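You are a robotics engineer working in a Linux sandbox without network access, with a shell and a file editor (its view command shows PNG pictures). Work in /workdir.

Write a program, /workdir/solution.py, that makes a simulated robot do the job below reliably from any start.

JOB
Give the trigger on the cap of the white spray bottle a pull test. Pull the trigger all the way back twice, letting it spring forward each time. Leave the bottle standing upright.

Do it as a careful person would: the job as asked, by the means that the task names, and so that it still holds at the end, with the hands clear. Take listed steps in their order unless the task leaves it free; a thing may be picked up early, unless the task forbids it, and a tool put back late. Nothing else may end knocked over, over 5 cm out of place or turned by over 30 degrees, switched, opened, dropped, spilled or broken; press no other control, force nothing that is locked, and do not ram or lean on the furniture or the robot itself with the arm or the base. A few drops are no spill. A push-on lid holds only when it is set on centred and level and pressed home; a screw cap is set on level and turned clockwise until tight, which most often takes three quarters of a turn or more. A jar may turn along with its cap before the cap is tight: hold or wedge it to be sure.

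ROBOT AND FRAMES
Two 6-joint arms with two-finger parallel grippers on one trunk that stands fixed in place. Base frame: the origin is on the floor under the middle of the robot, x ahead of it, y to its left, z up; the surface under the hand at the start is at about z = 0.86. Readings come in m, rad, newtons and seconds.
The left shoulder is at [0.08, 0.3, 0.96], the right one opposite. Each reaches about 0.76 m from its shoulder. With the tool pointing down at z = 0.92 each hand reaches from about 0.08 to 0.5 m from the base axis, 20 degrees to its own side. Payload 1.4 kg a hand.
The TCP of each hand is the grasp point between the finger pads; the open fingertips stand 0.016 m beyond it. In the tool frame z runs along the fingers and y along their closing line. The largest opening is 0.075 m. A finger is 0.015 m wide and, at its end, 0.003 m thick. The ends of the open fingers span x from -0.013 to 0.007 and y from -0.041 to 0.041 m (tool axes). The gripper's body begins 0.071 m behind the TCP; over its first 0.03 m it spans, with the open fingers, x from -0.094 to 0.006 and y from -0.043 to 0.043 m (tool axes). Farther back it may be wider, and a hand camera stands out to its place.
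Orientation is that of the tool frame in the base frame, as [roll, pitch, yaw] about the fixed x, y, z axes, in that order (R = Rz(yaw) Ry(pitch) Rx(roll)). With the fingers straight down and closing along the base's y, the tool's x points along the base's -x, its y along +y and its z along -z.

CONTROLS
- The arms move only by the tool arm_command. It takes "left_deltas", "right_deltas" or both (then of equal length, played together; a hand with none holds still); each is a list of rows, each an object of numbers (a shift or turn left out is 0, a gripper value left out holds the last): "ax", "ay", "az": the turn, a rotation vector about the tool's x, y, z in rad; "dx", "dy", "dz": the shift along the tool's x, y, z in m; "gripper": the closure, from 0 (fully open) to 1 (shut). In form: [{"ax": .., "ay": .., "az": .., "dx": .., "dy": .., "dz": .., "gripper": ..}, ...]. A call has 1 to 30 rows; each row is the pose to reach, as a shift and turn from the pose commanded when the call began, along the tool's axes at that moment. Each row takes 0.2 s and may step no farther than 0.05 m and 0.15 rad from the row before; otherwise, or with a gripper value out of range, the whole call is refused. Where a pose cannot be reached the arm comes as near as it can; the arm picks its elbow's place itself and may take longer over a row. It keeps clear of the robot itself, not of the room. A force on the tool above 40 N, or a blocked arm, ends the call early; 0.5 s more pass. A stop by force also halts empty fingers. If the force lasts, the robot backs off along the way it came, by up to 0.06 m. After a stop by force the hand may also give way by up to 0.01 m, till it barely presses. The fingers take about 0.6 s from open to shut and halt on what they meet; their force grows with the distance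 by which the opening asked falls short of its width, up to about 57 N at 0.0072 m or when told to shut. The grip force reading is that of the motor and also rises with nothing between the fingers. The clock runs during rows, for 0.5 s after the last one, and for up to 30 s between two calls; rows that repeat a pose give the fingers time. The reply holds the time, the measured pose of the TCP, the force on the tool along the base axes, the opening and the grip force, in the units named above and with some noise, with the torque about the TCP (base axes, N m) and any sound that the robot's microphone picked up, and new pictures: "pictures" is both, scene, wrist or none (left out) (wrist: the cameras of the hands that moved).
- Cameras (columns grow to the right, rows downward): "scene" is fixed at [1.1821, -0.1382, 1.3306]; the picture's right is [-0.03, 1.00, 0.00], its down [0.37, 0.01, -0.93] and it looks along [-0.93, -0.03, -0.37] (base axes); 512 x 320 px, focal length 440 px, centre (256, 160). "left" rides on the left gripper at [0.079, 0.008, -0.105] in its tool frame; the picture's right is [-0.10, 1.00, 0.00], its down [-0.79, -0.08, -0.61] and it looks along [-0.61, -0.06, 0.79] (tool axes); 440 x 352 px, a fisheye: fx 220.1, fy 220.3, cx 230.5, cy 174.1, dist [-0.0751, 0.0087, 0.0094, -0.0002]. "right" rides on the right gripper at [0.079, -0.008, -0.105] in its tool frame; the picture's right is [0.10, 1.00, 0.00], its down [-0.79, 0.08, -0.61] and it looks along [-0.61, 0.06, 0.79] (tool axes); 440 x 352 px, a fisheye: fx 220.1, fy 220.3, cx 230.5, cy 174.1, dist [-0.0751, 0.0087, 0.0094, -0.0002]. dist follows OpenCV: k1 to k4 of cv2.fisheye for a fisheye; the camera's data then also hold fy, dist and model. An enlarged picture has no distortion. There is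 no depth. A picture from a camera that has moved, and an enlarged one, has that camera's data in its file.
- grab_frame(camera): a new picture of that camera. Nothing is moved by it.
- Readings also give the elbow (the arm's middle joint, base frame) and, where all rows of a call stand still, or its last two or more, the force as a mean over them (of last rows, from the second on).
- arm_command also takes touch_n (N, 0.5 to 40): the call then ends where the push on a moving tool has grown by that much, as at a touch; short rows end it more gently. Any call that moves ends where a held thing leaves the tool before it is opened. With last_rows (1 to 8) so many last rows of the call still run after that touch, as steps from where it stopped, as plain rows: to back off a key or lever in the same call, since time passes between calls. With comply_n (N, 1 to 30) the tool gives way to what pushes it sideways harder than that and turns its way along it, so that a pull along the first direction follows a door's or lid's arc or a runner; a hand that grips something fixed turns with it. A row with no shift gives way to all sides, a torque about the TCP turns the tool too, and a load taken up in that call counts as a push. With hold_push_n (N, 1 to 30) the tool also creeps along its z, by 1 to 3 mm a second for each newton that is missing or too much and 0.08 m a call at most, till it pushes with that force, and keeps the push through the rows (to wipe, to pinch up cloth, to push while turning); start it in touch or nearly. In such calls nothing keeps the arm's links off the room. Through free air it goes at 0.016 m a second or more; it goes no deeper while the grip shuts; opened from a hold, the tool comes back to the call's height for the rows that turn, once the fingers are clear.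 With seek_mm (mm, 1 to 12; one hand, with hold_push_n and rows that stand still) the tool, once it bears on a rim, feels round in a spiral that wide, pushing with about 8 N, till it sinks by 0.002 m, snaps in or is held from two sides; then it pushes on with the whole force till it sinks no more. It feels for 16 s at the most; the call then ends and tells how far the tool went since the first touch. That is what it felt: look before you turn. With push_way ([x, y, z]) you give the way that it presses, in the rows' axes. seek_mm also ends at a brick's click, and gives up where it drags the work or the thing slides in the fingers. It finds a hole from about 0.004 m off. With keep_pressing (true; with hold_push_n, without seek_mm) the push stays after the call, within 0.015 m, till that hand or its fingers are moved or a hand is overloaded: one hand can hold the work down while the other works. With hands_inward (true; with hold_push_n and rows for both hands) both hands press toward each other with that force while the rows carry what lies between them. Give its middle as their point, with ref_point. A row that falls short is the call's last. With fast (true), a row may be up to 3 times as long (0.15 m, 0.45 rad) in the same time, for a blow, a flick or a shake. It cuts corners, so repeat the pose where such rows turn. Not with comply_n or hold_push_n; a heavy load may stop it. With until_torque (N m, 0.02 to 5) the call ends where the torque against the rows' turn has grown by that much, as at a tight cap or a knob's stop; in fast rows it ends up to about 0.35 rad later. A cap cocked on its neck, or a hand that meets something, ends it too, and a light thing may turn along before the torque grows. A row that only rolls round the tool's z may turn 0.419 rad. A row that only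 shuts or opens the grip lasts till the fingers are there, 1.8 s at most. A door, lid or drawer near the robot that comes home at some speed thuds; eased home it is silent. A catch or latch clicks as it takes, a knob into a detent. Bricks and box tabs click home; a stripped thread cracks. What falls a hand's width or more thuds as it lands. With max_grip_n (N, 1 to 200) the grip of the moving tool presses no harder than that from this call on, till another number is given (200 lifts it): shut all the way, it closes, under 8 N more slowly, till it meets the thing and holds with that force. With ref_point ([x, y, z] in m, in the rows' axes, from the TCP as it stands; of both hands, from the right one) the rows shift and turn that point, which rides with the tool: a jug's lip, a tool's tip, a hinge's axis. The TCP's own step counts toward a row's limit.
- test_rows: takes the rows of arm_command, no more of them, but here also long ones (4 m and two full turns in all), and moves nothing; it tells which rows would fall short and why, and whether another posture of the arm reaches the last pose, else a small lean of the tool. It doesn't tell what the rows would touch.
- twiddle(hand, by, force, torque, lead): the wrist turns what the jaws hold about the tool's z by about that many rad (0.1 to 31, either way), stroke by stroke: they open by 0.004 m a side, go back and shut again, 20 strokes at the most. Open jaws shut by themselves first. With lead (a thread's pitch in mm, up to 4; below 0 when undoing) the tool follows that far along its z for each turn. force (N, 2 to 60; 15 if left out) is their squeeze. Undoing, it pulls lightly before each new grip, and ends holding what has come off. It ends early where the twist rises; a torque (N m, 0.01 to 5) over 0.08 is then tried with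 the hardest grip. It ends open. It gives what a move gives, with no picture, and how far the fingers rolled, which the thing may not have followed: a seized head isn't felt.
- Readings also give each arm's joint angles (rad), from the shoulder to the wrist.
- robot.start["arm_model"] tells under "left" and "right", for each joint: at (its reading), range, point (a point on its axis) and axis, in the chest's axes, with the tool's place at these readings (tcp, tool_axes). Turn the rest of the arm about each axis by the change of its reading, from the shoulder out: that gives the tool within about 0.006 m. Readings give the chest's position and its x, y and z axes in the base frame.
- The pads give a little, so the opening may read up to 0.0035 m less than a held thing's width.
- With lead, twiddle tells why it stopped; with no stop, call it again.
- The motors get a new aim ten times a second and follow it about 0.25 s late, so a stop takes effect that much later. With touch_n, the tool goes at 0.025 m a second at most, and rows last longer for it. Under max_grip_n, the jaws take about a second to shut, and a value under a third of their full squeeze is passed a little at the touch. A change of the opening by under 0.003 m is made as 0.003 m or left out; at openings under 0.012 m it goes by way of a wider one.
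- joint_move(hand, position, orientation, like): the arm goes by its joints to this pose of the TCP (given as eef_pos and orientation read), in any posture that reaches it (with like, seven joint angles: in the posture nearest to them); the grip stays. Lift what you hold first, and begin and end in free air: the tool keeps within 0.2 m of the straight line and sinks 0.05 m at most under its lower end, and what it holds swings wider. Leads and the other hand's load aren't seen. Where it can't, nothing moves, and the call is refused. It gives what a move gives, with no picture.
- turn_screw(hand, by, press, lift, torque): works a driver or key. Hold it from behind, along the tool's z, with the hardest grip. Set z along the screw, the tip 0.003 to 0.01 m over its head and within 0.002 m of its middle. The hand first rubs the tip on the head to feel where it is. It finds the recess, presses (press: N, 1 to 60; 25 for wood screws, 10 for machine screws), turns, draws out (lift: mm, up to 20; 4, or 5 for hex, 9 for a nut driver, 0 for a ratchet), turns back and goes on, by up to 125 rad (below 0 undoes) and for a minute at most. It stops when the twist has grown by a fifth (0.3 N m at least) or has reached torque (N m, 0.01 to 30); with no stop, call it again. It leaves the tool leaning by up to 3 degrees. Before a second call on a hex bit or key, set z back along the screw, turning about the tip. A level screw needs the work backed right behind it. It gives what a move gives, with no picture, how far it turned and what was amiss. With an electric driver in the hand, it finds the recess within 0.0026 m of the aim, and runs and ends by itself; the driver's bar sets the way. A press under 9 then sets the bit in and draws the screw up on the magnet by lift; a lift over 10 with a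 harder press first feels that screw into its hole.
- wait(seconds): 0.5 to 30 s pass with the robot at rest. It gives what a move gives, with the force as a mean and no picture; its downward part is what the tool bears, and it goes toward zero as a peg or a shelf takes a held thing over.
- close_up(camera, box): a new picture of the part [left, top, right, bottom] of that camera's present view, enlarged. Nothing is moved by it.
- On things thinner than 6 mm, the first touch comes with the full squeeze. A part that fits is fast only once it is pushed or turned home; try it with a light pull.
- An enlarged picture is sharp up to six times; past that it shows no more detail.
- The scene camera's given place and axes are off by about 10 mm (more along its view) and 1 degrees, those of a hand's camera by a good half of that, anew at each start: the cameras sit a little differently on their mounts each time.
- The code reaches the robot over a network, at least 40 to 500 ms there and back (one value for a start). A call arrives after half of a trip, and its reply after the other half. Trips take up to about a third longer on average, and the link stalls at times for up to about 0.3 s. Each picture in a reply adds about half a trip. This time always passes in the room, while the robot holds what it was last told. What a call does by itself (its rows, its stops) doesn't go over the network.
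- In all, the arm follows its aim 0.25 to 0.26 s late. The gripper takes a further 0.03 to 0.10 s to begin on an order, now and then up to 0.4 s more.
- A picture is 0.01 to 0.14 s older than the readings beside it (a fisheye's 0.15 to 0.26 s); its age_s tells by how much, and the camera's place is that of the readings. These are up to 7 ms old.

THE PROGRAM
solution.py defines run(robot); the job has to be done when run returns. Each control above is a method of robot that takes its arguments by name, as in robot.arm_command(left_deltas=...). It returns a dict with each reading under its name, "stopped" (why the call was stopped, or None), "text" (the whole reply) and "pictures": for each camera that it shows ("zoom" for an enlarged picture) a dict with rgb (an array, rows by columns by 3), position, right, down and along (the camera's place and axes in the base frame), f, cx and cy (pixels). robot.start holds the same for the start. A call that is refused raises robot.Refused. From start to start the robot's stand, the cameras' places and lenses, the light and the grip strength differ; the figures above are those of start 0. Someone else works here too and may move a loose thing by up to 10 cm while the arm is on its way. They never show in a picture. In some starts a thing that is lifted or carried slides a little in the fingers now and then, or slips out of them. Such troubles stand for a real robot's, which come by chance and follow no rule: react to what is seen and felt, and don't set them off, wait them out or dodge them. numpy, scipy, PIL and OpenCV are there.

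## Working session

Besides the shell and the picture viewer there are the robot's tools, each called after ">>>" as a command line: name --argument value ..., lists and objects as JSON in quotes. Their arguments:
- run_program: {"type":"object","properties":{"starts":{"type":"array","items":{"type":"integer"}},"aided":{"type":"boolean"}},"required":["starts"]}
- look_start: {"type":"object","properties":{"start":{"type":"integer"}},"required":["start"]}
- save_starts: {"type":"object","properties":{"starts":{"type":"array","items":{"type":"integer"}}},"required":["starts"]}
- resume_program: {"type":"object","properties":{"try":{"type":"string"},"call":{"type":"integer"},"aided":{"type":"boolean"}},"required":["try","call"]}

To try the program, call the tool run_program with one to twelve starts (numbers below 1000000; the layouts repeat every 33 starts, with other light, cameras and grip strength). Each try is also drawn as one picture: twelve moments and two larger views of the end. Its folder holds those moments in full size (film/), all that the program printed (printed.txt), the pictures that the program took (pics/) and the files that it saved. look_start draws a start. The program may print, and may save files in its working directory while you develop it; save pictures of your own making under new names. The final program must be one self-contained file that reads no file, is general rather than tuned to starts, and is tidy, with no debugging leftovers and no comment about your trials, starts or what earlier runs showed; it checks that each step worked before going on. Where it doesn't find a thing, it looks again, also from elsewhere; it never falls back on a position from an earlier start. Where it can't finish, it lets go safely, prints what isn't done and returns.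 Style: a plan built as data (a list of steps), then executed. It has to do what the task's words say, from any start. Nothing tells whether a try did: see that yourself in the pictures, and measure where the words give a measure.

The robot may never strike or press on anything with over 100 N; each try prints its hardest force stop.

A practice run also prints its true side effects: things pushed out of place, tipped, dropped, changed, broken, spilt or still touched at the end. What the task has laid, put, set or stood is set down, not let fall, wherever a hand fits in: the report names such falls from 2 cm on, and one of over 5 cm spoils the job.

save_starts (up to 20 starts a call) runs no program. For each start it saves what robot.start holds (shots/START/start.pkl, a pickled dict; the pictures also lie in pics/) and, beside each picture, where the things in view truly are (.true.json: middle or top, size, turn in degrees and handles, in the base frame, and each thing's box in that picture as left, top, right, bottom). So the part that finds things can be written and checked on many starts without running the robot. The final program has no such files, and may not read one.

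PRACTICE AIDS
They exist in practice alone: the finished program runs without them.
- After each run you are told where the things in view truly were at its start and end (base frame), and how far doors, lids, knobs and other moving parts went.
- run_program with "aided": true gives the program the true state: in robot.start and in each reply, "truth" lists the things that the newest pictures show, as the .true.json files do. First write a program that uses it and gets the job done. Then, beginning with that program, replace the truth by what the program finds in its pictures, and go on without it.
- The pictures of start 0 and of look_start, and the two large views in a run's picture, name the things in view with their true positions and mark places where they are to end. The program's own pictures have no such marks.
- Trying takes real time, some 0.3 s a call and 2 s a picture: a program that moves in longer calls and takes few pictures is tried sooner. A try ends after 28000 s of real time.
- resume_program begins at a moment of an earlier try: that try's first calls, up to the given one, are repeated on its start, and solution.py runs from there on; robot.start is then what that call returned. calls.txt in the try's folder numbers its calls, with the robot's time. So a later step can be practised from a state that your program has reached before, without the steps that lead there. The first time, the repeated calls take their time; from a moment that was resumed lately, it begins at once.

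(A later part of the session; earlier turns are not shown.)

View /workdir/pics/sheet0.png

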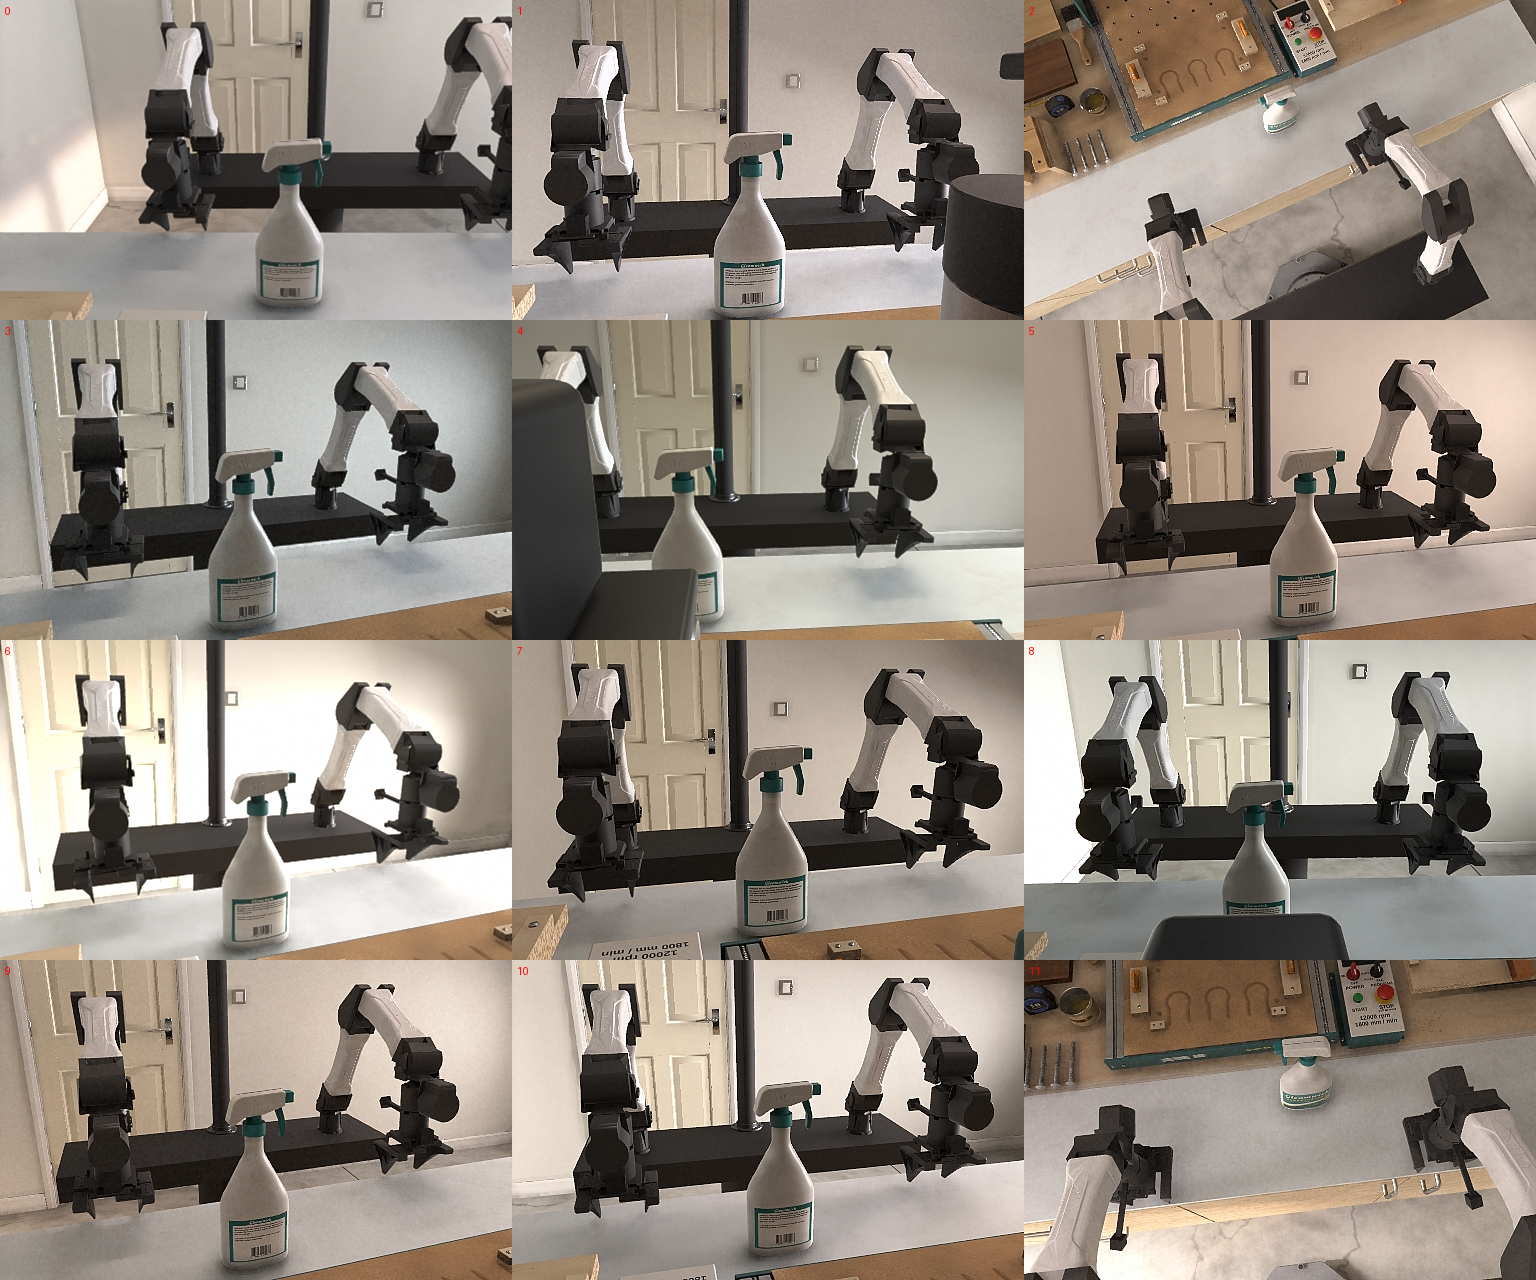

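View /workdir/pics/sheet12.png

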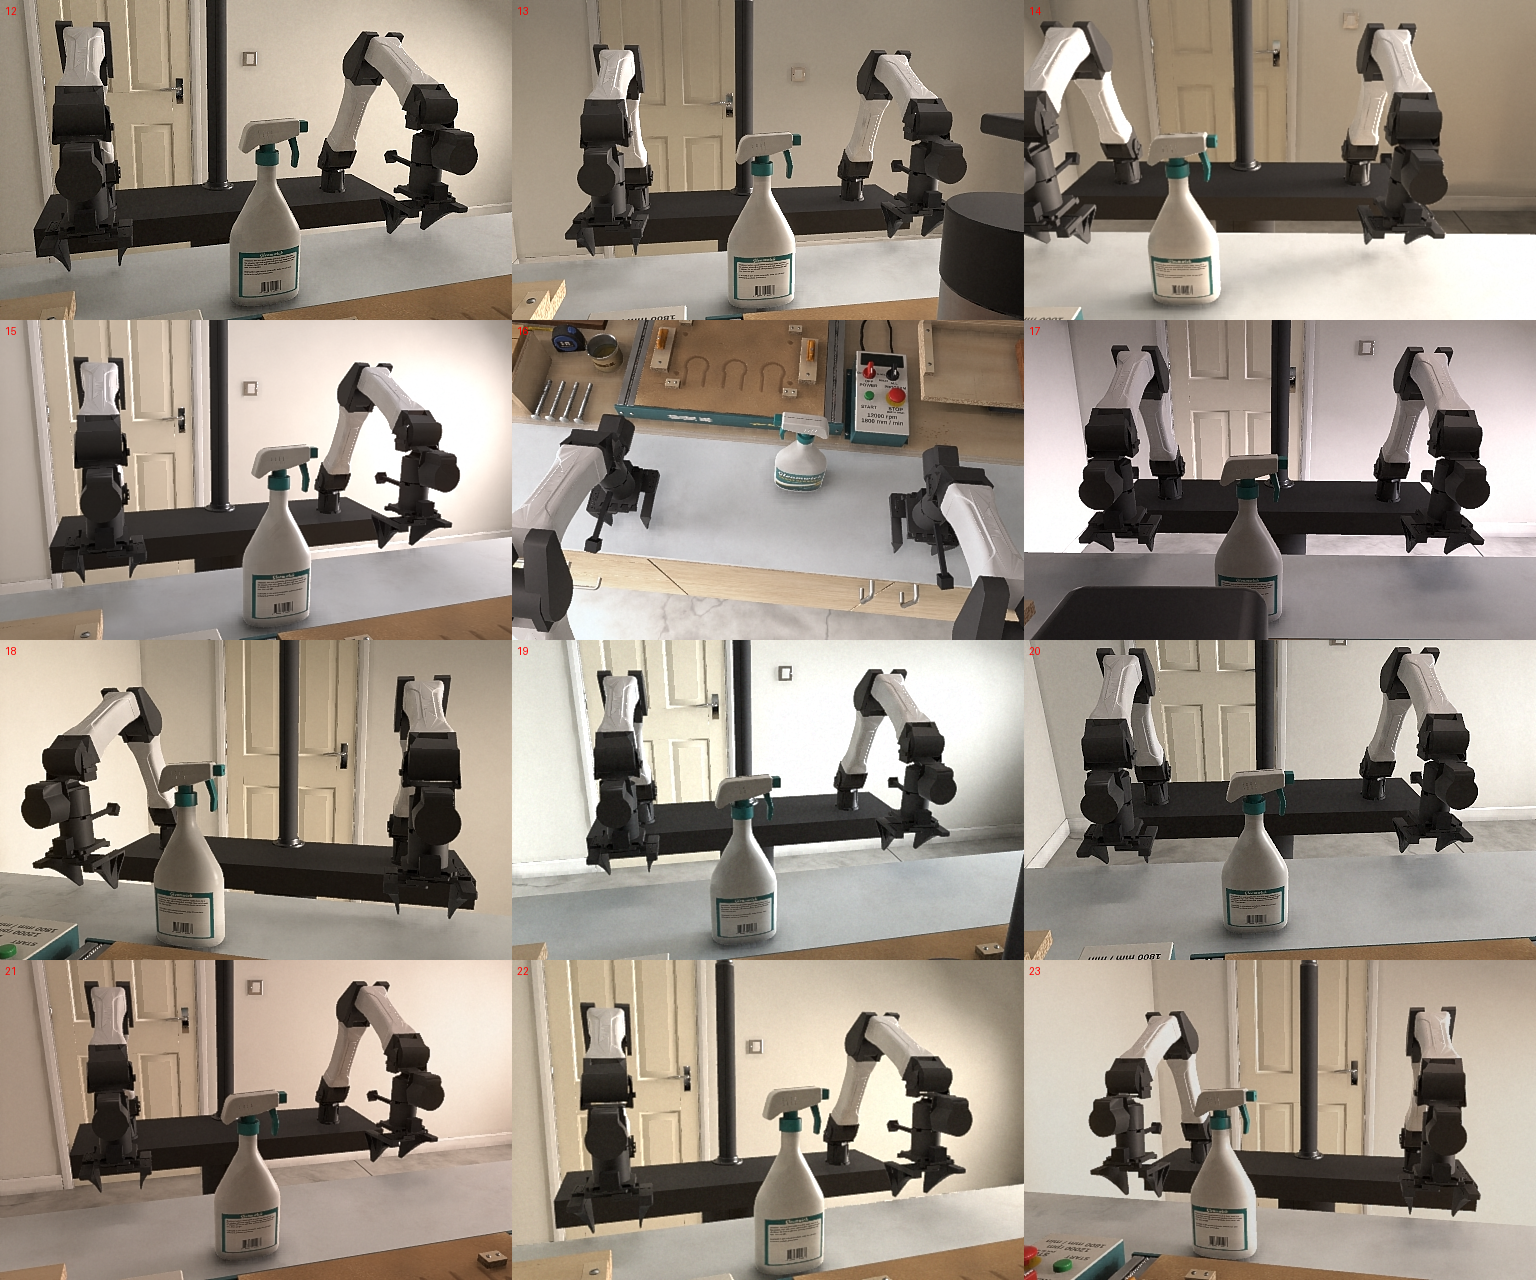

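View /workdir/pics/sheet24.png

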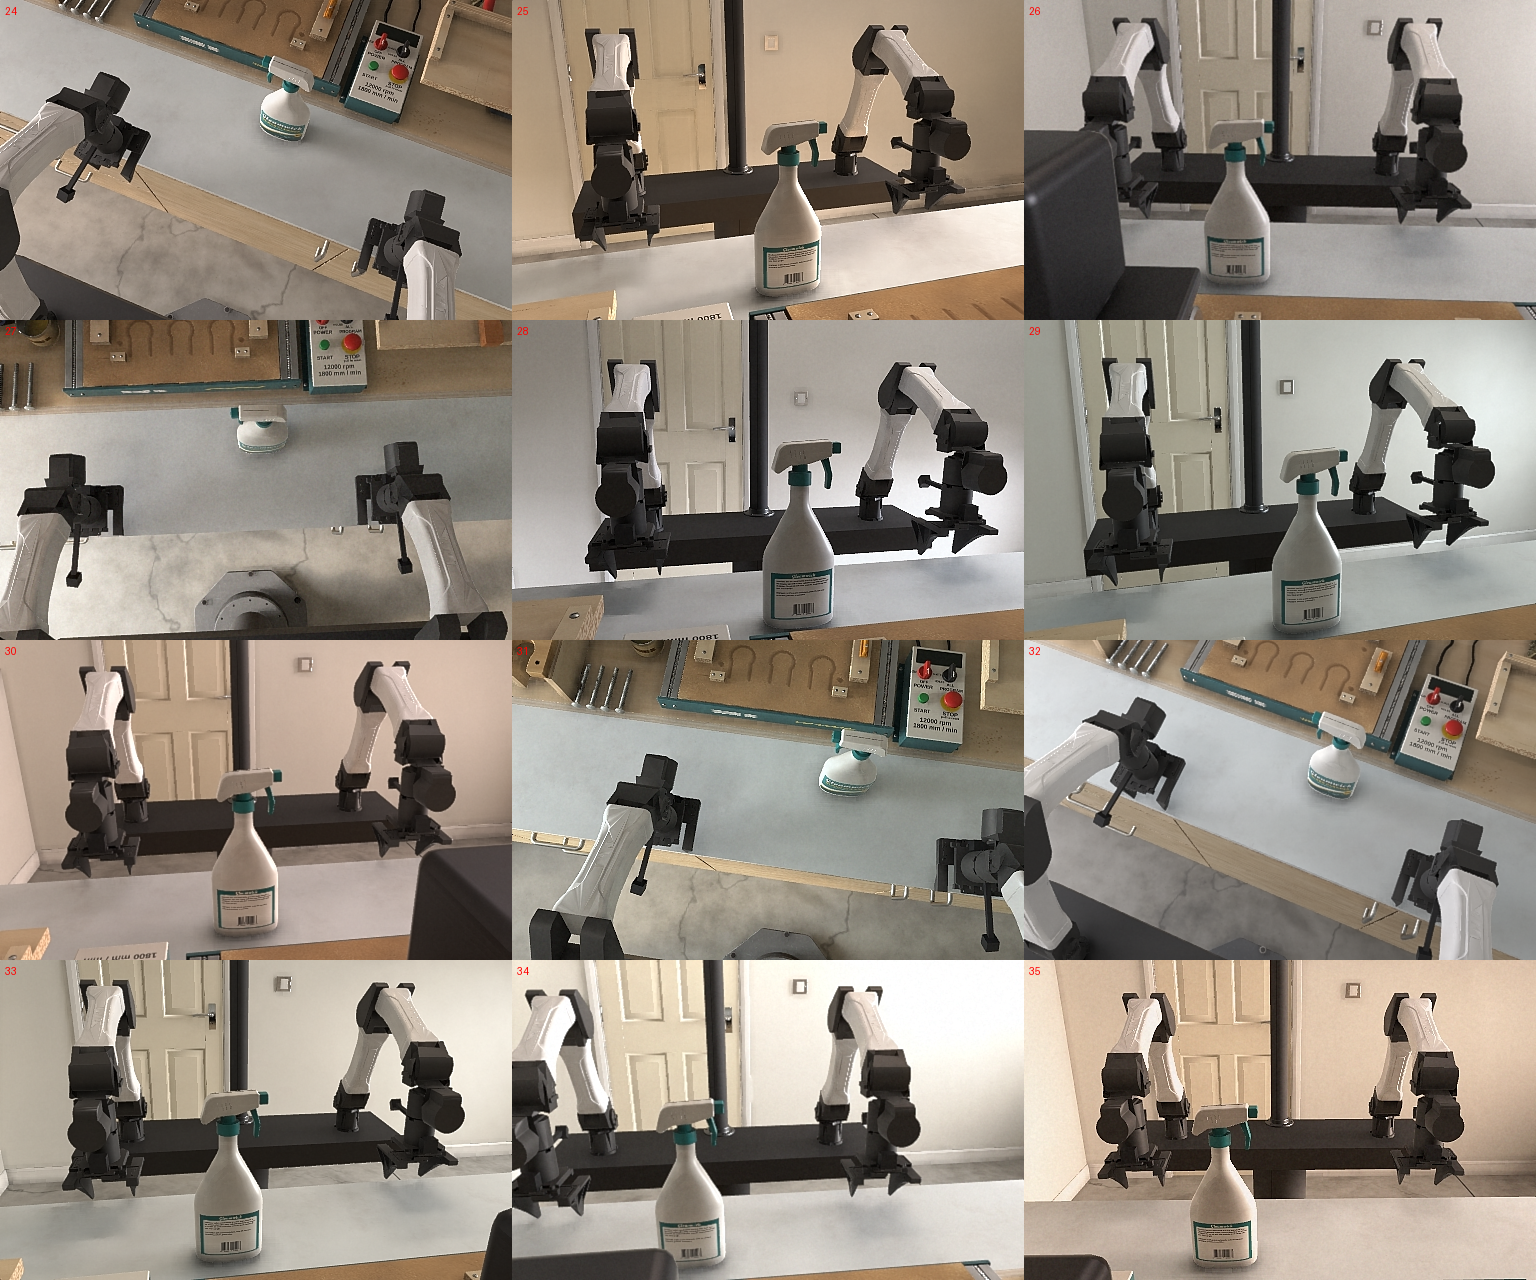

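```bash
cd /workdir; cat > lib.py <<'E'
import numpy as np, cv2, pickle
from scipy.spatial.transform import Rotation as Rot
def pose(r,h):
    return np.array(r[h+'_eef_pos'],float), Rot.from_euler('xyz',r[h+'_orientation']).as_matrix()
def level(yaw=0.,pitch=0.):
    # tool z along heading, pitch>0 points down
    B=np.array([[0,0,1.],[0,1,0],[-1,0,0]])
    return Rot.from_euler('z',yaw).as_matrix()@Rot.from_euler('y',pitch).as_matrix()@B
def rows_to(p0,R0,p1,R1,step=0.03,turn=0.12,grip=None,hold=0):
    d=R0.T@(p1-p0); w=Rot.from_matrix(R0.T@R1).as_rotvec()
    n=max(1,int(np.ceil(max(np.linalg.norm(d)/step,np.linalg.norm(w)/turn))))
    rows=[]
    for i in list(range(1,n+1))+[n]*hold:
        s=i/n
        r=dict(zip(('dx','dy','dz','ax','ay','az'),map(float,np.r_[d*s,w*s])))
        if grip is not None: r['gripper']=grip
        rows.append(r)
    return rows
def project(c,P):
    P=np.atleast_2d(P)-np.asarray(c['position'])
    x,y,z=P@np.asarray(c['right']),P@np.asarray(c['down']),P@np.asarray(c['along'])
    if c.get('model')=='fisheye':
        r=np.hypot(x,y)+1e-12; t=np.arctan2(r,z); k=c['dist']
        td=t*(1+k[0]*t**2+k[1]*t**4+k[2]*t**6+k[3]*t**8)
        return np.c_[c['cx']+c['f']*td*x/r, c['cy']+c['fy']*td*y/r]
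    return np.c_[c['cx']+c['f']*x/z,c['cy']+c['f']*y/z]
E
cat > probe1.py <<'E'
def run(robot):
    r=robot.start; log=[]
    def note(tag,x):
        log.append((tag,x)); print(tag,{k:v for k,v in x.items() if k.startswith('right_') or k in('time','stopped')})
    b=[t for t in r['truth'] if t['name']=='spray bottle'][0]
    c=np.array(b['centre'])
    u=project(r['pictures']['scene'],c+[0,0,0.09])[0]
    note('zoom',robot.close_up(camera='scene',box=[int(u[0]-50),int(u[1]-45),int(u[0]+50),int(u[1]+45)]))
    def go(p,R,**k):
        nonlocal r
        r=robot.arm_command(right_deltas=rows_to(*pose(r,'right'),np.array(p),R),**k); note('go',r)
    p,R=pose(r,'right')
    go(p+[0,0,0.08],R)
    go([0.42,-0.25,1.07],level(np.pi/4),pictures='both')
    go([0.40,c[1],1.07],level(),pictures='both')
    print(r['text']); print(r['truth'])
    c=np.array([t for t in r['truth'] if t['name']=='spray bottle'][0]['centre'])
    for d in (0.12,0.08,0.05):
        go([c[0]-d,c[1]+0.012,1.07],level())
        go([c[0]-d,c[1]+0.012,1.07],level(),pictures='both')
        note('zoom',robot.close_up(camera='right',box=[130,60,330,260]))
    u=project(r['pictures']['scene'],c+[0,0,0.09])[0]
    note('zoom',robot.close_up(camera='scene',box=[int(u[0]-60),int(u[1]-60),int(u[0]+60),int(u[1]+45)]))
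    go([0.42,-0.25,1.07],level(0))
    go([0.45,-0.2,1.07],level(np.pi/2*0.9),pictures='both')
    u=project(r['pictures']['scene'],pose(r,'right')[0])[0]
    note('zoom',robot.close_up(camera='scene',box=[int(u[0]-100),int(u[1]-70),int(u[0]+30),int(u[1]+60)]))
    pickle.dump(log,open('log.pkl','wb'))
E
cat lib.py probe1.py > solution.py
```

```text
(no output)
```

>>> run_program --starts '[28]' --aided true

```text
start 28: the program ran to its end; ended at 20 s after 17 calls; force stops 0; side effects: none; picture: runs/003_start28/film.png
truly, at the start (base frame, m): spray bottle trigger middle [0.59, -0.011, 1.085], turned to -0.0 degrees (shut 0.0, open 20.0); spray bottle middle [0.59, -0.047, 0.995], turned -90.0 degrees; new carriage bolt middle [0.74, 0.473, 0.868], turned -90.0 degrees; new carriage bolt middle [0.74, 0.507, 0.868], turned -90.0 degrees; start button middle [0.787, -0.195, 0.926], slid to -0.0 (shut 0.0, open 0.003); top supply drawer middle [0.602, 0.601, 0.713], slid to 0.0 (shut 0.0, open 0.36); new carriage bolt middle [0.74, 0.541, 0.868], turned -90.0 degrees; new carriage bolt middle [0.74, 0.575, 0.868], turned -90.0 degrees
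truly, at the end (base frame, m): spray bottle trigger middle [0.59, -0.011, 1.085], turned to -0.0 degrees (shut 0.0, open 20.0); spray bottle middle [0.59, -0.047, 0.995], turned -90.0 degrees; start button middle [0.787, -0.195, 0.926], slid to -0.0 (shut 0.0, open 0.003); new carriage bolt middle [0.74, 0.473, 0.868], turned -90.0 degrees; new carriage bolt middle [0.74, 0.507, 0.868], turned -90.0 degrees; top supply drawer middle [0.602, 0.601, 0.713], slid to 0.0 (shut 0.0, open 0.36); new carriage bolt middle [0.74, 0.541, 0.868], turned -90.0 degrees; router power switch middle [0.85, -0.195, 0.932], turned to 0.0 degrees (shut 0.0, open 90.0); program dial middle [0.85, -0.249, 0.932], turned to 0.0 degrees (shut 0.0, open 90.0); new carriage bolt middle [0.74, 0.575, 0.868], turned -90.0 degrees
truly, parts that move: spray bottle trigger turns from 0 (shut) to 20 (open) degrees: -0 at the start, -0 to -0 on the way, -0 at the end; start button slides from 0 (shut) to 3 (open) mm: -0 at the start, -0 to -0 on the way, -0 at the end; top supply drawer slides from 0 (shut) to 360 (open) mm: 0 at the start, 0 to 0 on the way, 0 at the end; stop button slides from 0 (shut) to 5 (open) mm: 0 at the start, 0 to 0 on the way, 0 at the end; program dial turns from 0 (shut) to 90 (open) degrees: 0 at the start, 0 to 0 on the way, 0 at the end; second hold-down clamp turns from 0 (shut) to 90 (open) degrees: 0 at the start, 0 to 0 on the way, 0 at the end; router power switch turns from 0 (shut) to 90 (open) degrees: 0 at the start, 0 to 0 on the way, 0 at the end
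: 0.0751, 'right_gripper_force': 0.0, 'right_joint angles': [0.829, 0.148, 0.0, 2.107, -0.677, 2.403, 0.003], 'right_elbow': [0.1, -0.2569, 1.2209]}
zoom {'stopped': None}
go {'stopped': None, 'time': 10.6, 'right_eef_pos': [0.5099, -0.0341, 1.0728], 'right_orientation': [0.602, 1.562, 0.606], 'right_wrist_force': [-3.5, -3.3, -0.8], 'right_ft_torque': [0.11, -0.08, -0.03], 'right_grip_width': 0.0751, 'right_gripper_force': 0.1, 'right_joint angles': [0.752, 0.241, 0.0, 1.983, -0.663, 2.32, -0.002], 'right_elbow': [0.1209, -0.2429, 1.2161]}
go {'stopped': None, 'time': 11.4, 'right_eef_pos': [0.5102, -0.034, 1.07], 'right_orientation': [2.34, 1.571, 2.342], 'right_wrist_force': [0.0, 0.1, 0.0], 'right_ft_torque': [0.04, 0.01, 0.0], 'right_grip_width': 0.0751, 'right_gripper_force': 0.0, 'right_joint angles': [0.752, 0.246, 0.0, 1.983, -0.66, 2.321, -0.002], 'right_elbow': [0.1222, -0.242, 1.216]}
zoom {'stopped': None}
go {'stopped': None, 'time': 12.6, 'right_eef_pos': [0.5399, -0.0358, 1.0695], 'right_orientation': [-0.339, 1.569, -0.338], 'right_wrist_force': [-5.8, -4.2, -0.7], 'right_ft_torque': [0.1, -0.09, -0.04], 'right_grip_width': 0.0751, 'right_gripper_force': 0.0, 'right_joint angles': [0.7, 0.321, 0.0, 1.887, -0.641, 2.271, -0.002], 'right_elbow': [0.1391, -0.2328, 1.21]}
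go {'stopped': None, 'time': 13.4, 'right_eef_pos': [0.5407, -0.0349, 1.0702], 'right_orientation': [-2.059, 1.57, -2.061], 'right_wrist_force': [-3.5, -2.1, -0.6], 'right_ft_torque': [0.04, -0.06, -0.02], 'right_grip_width': 0.0751, 'right_gripper_force': 0.1, 'right_joint angles': [0.702, 0.325, 0.0, 1.876, -0.628, 2.272, -0.002], 'right_elbow': [0.1391, -0.2328, 1.21]}
zoom {'stopped': None}
zoom {'stopped': None}
go {'stopped': None, 'time': 16.2, 'right_eef_pos': [0.423, -0.2479, 1.0736], 'right_orientation': [-1.496, 1.564, -1.499], 'right_wrist_force': [4.8, 3.6, 1.7], 'right_ft_torque': [0.03, -0.06, -0.08], 'right_grip_width': 0.0751, 'right_gripper_force': 0.0, 'right_joint angles': [0.264, -0.525, 0.0, 2.621, -0.527, 1.838, -0.007], 'right_elbow': [-0.0481, -0.3288, 1.188]}
go {'stopped': None, 'time': 19.3, 'right_eef_pos': [0.446, -0.2027, 1.0668], 'right_orientation': [-3.107, 1.565, -1.766], 'right_wrist_force': [-2.3, 0.0, -0.5], 'right_ft_torque': [-0.04, -0.05, -0.04], 'right_grip_width': 0.0751, 'right_gripper_force': 0.1, 'right_joint angles': [-0.183, 0.113, 0.0, 2.11, -0.529, 0.045, -0.124], 'right_elbow': [0.109, -0.309, 1.2221]}
zoom {'stopped': None}
```

```bash
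cd /workdir/runs/003_start28; ls . pics film; cat calls.txt; cat printed.txt | cut -c1-420 | head -40
```

```text
.:
calls.txt
film
film.png
log.pkl
pics
printed.txt
solution.py

film:
00_0s.png
01_5s.png
02_5s.png
03_7s.png
04_9s.png
05_9s.png
06_11s.png
07_11s.png
08_13s.png
09_19s.png
10_19s.png
11_20s.png

pics:
000_left.json
000_left.png
000_right.json
000_right.png
000_scene.json
000_scene.png
001_zoom.json
001_zoom.png
003_right.json
003_right.png
003_scene.json
003_scene.png
004_right.json
004_right.png
004_scene.json
004_scene.png
006_right.json
006_right.png
006_scene.json
006_scene.png
007_zoom.json
007_zoom.png
009_right.json
009_right.png
009_scene.json
009_scene.png
010_zoom.json
010_zoom.png
012_right.json
012_right.png
012_scene.json
012_scene.png
013_zoom.json
013_zoom.png
014_zoom.json
014_zoom.png
016_right.json
016_right.png
016_scene.json
016_scene.png
017_zoom.json
017_zoom.png
1 0.1 s close_up
2 1.4 s arm_command
3 5.0 s arm_command
4 7.2 s arm_command
5 8.5 s arm_command
6 9.3 s arm_command
7 9.6 s close_up
8 10.6 s arm_command
9 11.4 s arm_command
10 11.6 s close_up
11 12.6 s arm_command
12 13.4 s arm_command
13 13.6 s close_up
14 13.7 s close_up
15 16.2 s arm_command
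16 19.3 s arm_command
17 19.5 s close_up
zoom {'stopped': None}
go {'stopped': None, 'time': 1.4, 'right_eef_pos': [0.3983, -0.3, 0.9596], 'right_orientation': [-3.135, -0.003, -3.133], 'right_wrist_force': [-1.0, 0.4, -2.9], 'right_ft_torque': [0.0, -0.05, -0.01], 'right_grip_width': 0.0751, 'right_gripper_force': 0.1, 'right_joint angles': [0.003, 0.435, 0.0, 1.377, 1.335, 1.578, -0.005], 'right_elbow': [0.1908, -0.2999, 1.2]}
go {'stopped': None, 'time': 5.0, 'right_eef_pos': [0.4209, -0.2498, 1.0791], 'right_orientation': [-0.909, 1.552, -0.124], 'right_wrist_force': [-0.5, 1.1, 2.5], 'right_ft_torque': [-0.02, 0.08, -0.09], 'right_grip_width': 0.0751, 'right_gripper_force': 0.2, 'right_joint angles': [-0.271, -0.295, 0.0, 2.484, -0.642, 0.517, 0.005], 'right_elbow': [0.0049, -0.2849, 1.213]}
go {'stopped': None, 'time': 7.2, 'right_eef_pos': [0.3975, -0.0487, 1.0658], 'right_orientation': [-3.056, 1.564, -3.051], 'right_wrist_force': [0.1, -4.0, 1.4], 'right_ft_torque': [0.01, 0.1, 0.09], 'right_grip_width': 0.0751, 'right_gripper_force': 0.1, 'right_joint angles': [0.97, -0.063, 0.0, 2.332, -0.686, 2.538, 0.01], 'right_elbow': [0.0621, -0.2971, 1.2232]}
time: 7.2
left_eef_pos: [0.3974, 0.2995, 0.8867]
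left_orientation: [3.136, 0.001, 3.129]
left_wrist_force: [-0.3, -0.6, 0.0]
left_ft_torque: [0.0, -0.03, 0.02]
left_grip_width: 0.0751
left_gripper_force: 0.0
left_joint angles: [0.005, 0.464, 0.0, 1.623, 1.052, 1.576, -0.007]
left_elbow: [0.1982, 0.299, 1.1961]
right_eef_pos: [0.3975, -0.0487, 1.0658]
right_orientation: [-3.056, 1.564, -3.051]
right_wrist_force: [0.1, -4.0, 1.4]
right_ft_torque: [0.01, 0.1, 0.09]
right_grip_width: 0.0751
right_gripper_force: 0.1
right_joint angles: [0.97, -0.063, 0.0, 2.332, -0.686, 2.538, 0.01]
right_elbow: [0.0621, -0.2971, 1.2232]
right joints allow a turn about the tool's z of: [1.92, -1.92]
chest position: [-0.0001, 0.0001, 0.96]
chest axes: [[1.0, 0.0, 0.0], [0.0, 1.0, 0.0], [0.0, 0.0, 1.0]]
[{'name': 'spray bottle trigger', 'centre': [0.59, -0.011, 1.085], 'handles': [[0.59, -0.004, 1.08]], 'moves': 'turns', 'axis': [-1.0, 0.0, 0.0], 'pivot': [0.59, -0.015, 1.108], 'now': -0.0, 'shut_open': [0.0, 20.0]}, {'name': 'spray bottle', 'centre': [0.59, -0.047, 0.995], 'size': [0.111, 0.058, 0.27], 'yaw': -90.0, 'tilt': 0, 'foot_top_z': [0.86, 1.13]}, {'name': 'new carriage bolt', 'centre': [0.74, 0.473, 0.868]
go {'stopped': None, 'time': 8.5, 'right_eef_pos': [0.4688, -0.0355, 1.0735], 'right_orientation': [1.102, 1.562, 1.098], 'right_wrist_force': [-5.7, -5.3, -1.9], 'right_ft_torque': [0.09, -0.08, -0.03], 'right_grip_width': 0.0751, 'right_gripper_force': 0.1, 'right_joint angles': [0.829, 0.136, 0.0, 2.107, -0.675, 2.403, 0.003], 'right_elbow': [0.0981, -0.2591, 1.2222]}
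go {'stopped': None, 'time': 9.3, 'right_eef_pos': [0.4701, -0.0349, 1.0681], 'right_orientation': [-2.873, 1.567, -2.878], 'right_wrist_force': [-0.6, -0.1, 0.4], 'right_ft_torque': [-0.06, 0.06, -0.06], 'right_grip_width': 0.0751, 'right_gripper_force': 0.0, 'right_joint angles': [0.829, 0.148, 0.0, 2.107, -0.677, 2.403, 0.003], 'right_elbow': [0.1, -0.2569, 1.2209]}
zoom {'stopped': None}
go {'stopped': None, 'time': 10.6, 'right_eef_pos': [0.5099, -0.0341, 1.0728], 'right_orientation': [0.602, 1.562, 0.606], 'right_wrist_force': [-3.5, -3.3, -0.8], 'right_ft_torque': [0.11, -0.08, -0.03], 'right_grip_width': 0.0751, 'right_gripper_force': 0.1, 'right_joint angles': [0.752, 0.241, 0.0, 1.983, -0.663, 2.32, -0.002], 'right_elbow': [0.1209, -0.2429, 1.2161]}
go {'stopped': None, 'time': 11.4, 'right_eef_pos': [0.5102, -0.034, 1.07], 'right_orientation': [2.34, 1.571, 2.342], 'right_wrist_force': [0.0, 0.1, 0.0], 'right_ft_torque': [0.04, 0.01, 0.0], 'right_grip_width': 0.0751, 'right_gripper_force': 0.0, 'right_joint angles': [0.752, 0.246, 0.0, 1.983, -0.66, 2.321, -0.002], 'right_elbow': [0.1222, -0.242, 1.216]}
zoom {'stopped': None}
go {'stopped': None, 'time': 12.6, 'right_eef_pos': [0.5399, -0.0358, 1.0695], 'right_orientation': [-0.339, 1.569, -0.338], 'right_wrist_force': [-5.8, -4.2, -0.7], 'right_ft_torque': [0.1, -0.09, -0.04], 'right_grip_width': 0.0751, 'right_gripper_force': 0.0, 'right_joint angles': [0.7, 0.321, 0.0, 1.887, -0.641, 2.271, -0.002], 'right_elbow': [0.1391, -0.2328, 1.21]}
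go {'stopped': None, 'time': 13.4, 'right_eef_pos': [0.5407, -0.0349, 1.0702], 'right_orientation': [-2.059, 1.57, -2.061], 'right_wrist_force': [-3.5, -2.1, -0.6], 'right_ft_torque': [0.04, -0.06, -0.02], 'right_grip_width': 0.0751, 'right_gripper_force': 0.1, 'right_joint angles': [0.702, 0.325, 0.0, 1.876, -0.628, 2.272, -0.002], 'right_elbow': [0.1391, -0.2328, 1.21]}
zoom {'stopped': None}
zoom {'stopped': None}
go {'stopped': None, 'time': 16.2, 'right_eef_pos': [0.423, -0.2479, 1.0736], 'right_orientation': [-1.496, 1.564, -1.499], 'right_wrist_force': [4.8, 3.6, 1.7], 'right_ft_torque': [0.03, -0.06, -0.08], 'right_grip_width': 0.0751, 'right_gripper_force': 0.0, 'right_joint angles': [0.264, -0.525, 0.0, 2.621, -0.527, 1.838, -0.007], 'right_elbow': [-0.0481, -0.3288, 1.188]}
go {'stopped': None, 'time': 19.3, 'right_eef_pos': [0.446, -0.2027, 1.0668], 'right_orientation': [-3.107, 1.565, -1.766], 'right_wrist_force': [-2.3, 0.0, -0.5], 'right_ft_torque': [-0.04, -0.05, -0.04], 'right_grip_width': 0.0751, 'right_gripper_force': 0.1, 'right_joint angles': [-0.183, 0.113, 0.0, 2.11, -0.529, 0.045, -0.124], 'right_elbow': [0.109, -0.309, 1.2221]}
zoom {'stopped': None}
```

View /workdir/runs/003_start28/film.png

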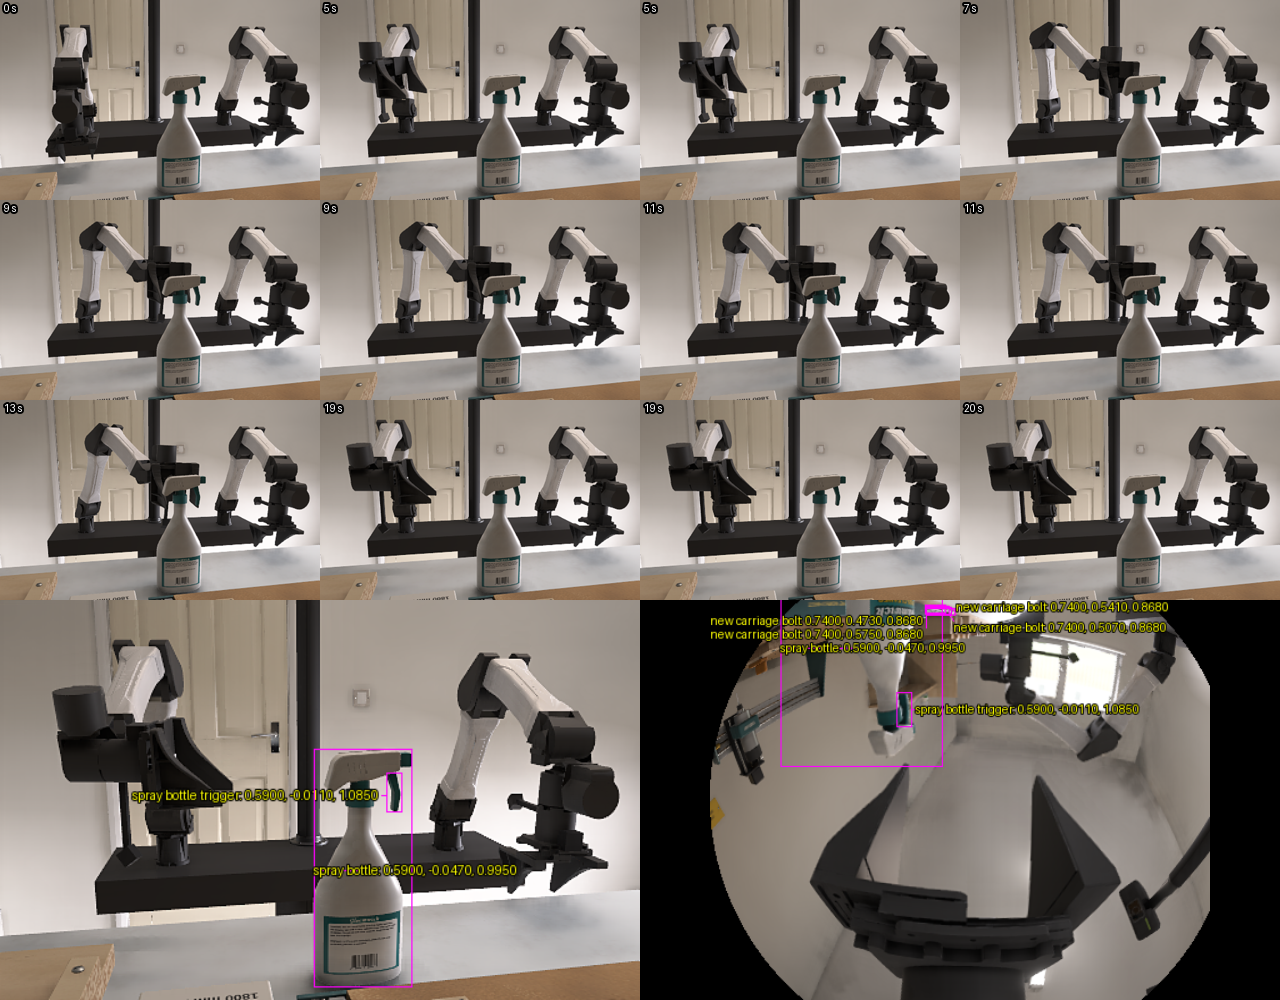

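```bash
cd /workdir; cat > mont.py <<'E'
import sys
from PIL import Image, ImageDraw
out,cols=sys.argv[1],int(sys.argv[2]); fs=sys.argv[3:]
ims=[Image.open(f).convert('RGB') for f in fs]
w=max(i.width for i in ims); h=max(i.height for i in ims)
M=Image.new('RGB',(w*cols,h*((len(ims)+cols-1)//cols)))
for k,(i,f) in enumerate(zip(ims,fs)):
    ImageDraw.Draw(i).text((3,3),f[-34:],fill='red'); M.paste(i,(w*(k%cols),h*(k//cols)))
M.save(out); print(M.size)
E
P=runs/003_start28/pics; cat $P/001_zoom.json; echo; cat $P/007_zoom.json; echo; python mont.py pics/m1.png 2 $P/001_zoom.png $P/014_zoom.png $P/017_zoom.png $P/013_zoom.png; python mont.py pics/m2.png 3 $P/003_right.png $P/004_right.png $P/006_right.png $P/009_right.png $P/012_right.png $P/016_right.png
```

```text
{"position": [1.2029, -0.2061, 1.1938], "right": [0.2222, 0.975, 0.0], "down": [0.1779, -0.0405, -0.9832], "along": [-0.9586, 0.2184, -0.1824], "f": 1563.0, "cx": 213.3, "cy": 181.3, "age_s": 0.026}
{"position": [0.3647, -0.0428, 0.9887], "right": [0.0038, 0.9951, -0.0987], "down": [-0.6093, 0.0805, 0.7889], "along": [0.793, 0.0571, 0.6066], "f": 385.2, "cx": 221.2, "cy": 256.6, "age_s": 0.156}
(1024, 880)
(1320, 704)
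```

View /workdir/pics/m1.png

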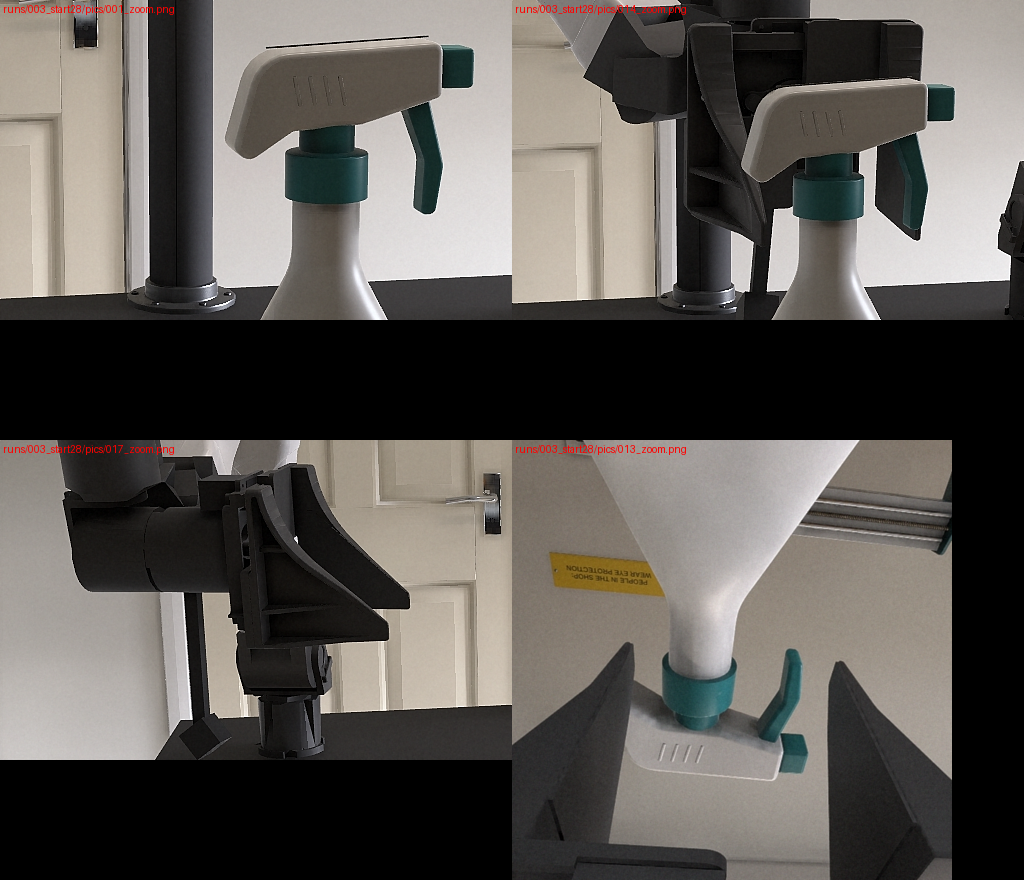

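View /workdir/pics/m2.png

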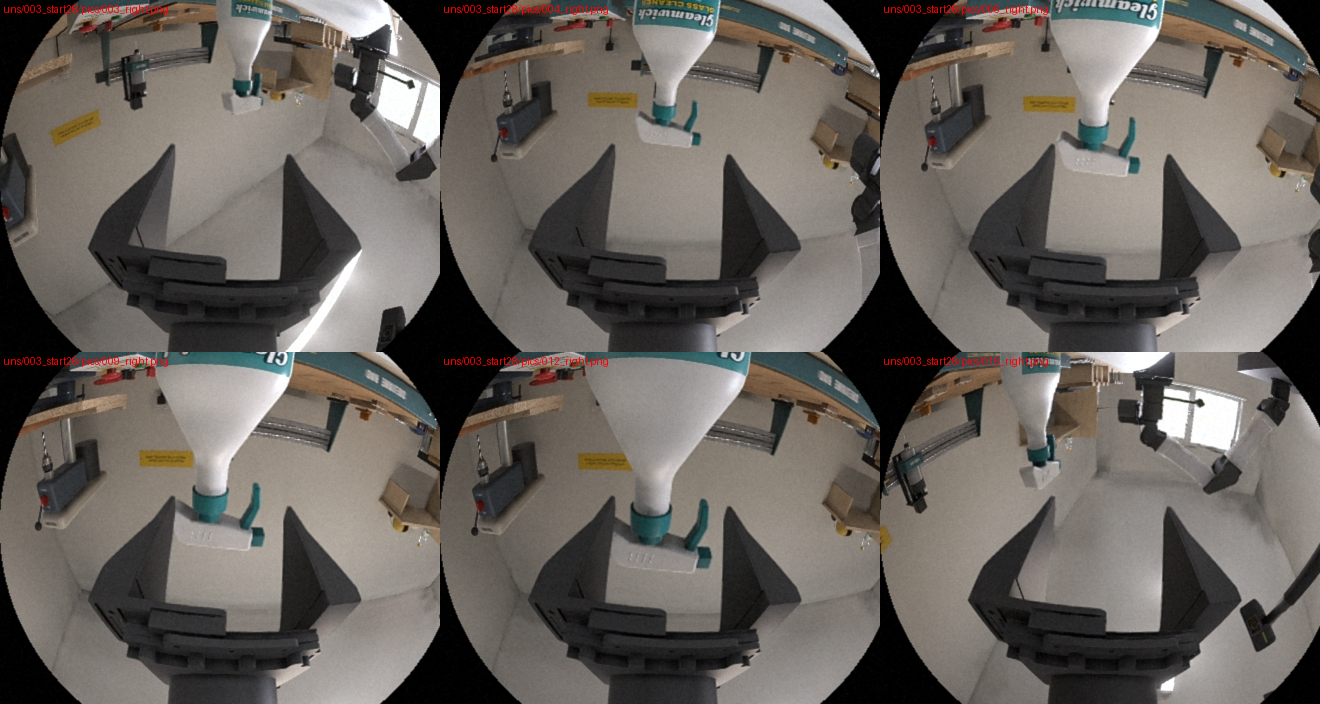

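```bash
cd /workdir; cat > meas.py <<'E'
import sys,json,pickle,numpy as np,cv2
from lib import *
def rectify(c,x0,ys,zs,res=0.0002):
    Y,Z=np.meshgrid(np.arange(*ys,res),np.arange(zs[1],zs[0],-res))
    P=np.c_[np.full(Y.size,x0),Y.ravel(),Z.ravel()]
    u=project(c,P).astype(np.float32)
    im=cv2.remap(c['rgb'],u[:,0].reshape(Y.shape),u[:,1].reshape(Y.shape),cv2.INTER_CUBIC)
    for y in np.arange(np.ceil(ys[0]*100),ys[1]*100)/100:
        k=int(round((y-ys[0])/res)); im[:,k]=im[:,k]*0.7+np.array([76,0,0]); cv2.putText(im,'%d'%round(y*1000),(k,12),0,0.4,(255,0,0))
    for z in np.arange(np.ceil(zs[0]*100)+1,zs[1]*100)/100:
        k=int(round((zs[1]-z)/res)); im[k]=im[k]*0.7+np.array([76,0,0]); cv2.putText(im,'%d'%round(z*1000),(0,k),0,0.4,(255,0,0))
    return im
if __name__=='__main__':
    log=pickle.load(open('runs/003_start28/log.pkl','rb'))
    c=log[0][1]['pictures']['zoom']
    im=rectify(c,0.59,(-0.12,0.04),(1.0,1.16))
    c=log[12][1]['pictures']['zoom']
    im2=rectify(c,0.59,(-0.12,0.04),(1.0,1.16))
    cv2.imwrite('pics/m1.png',np.hstack([im,im2])[...,::-1])
E
python meas.py
```

```text
(no output)
```

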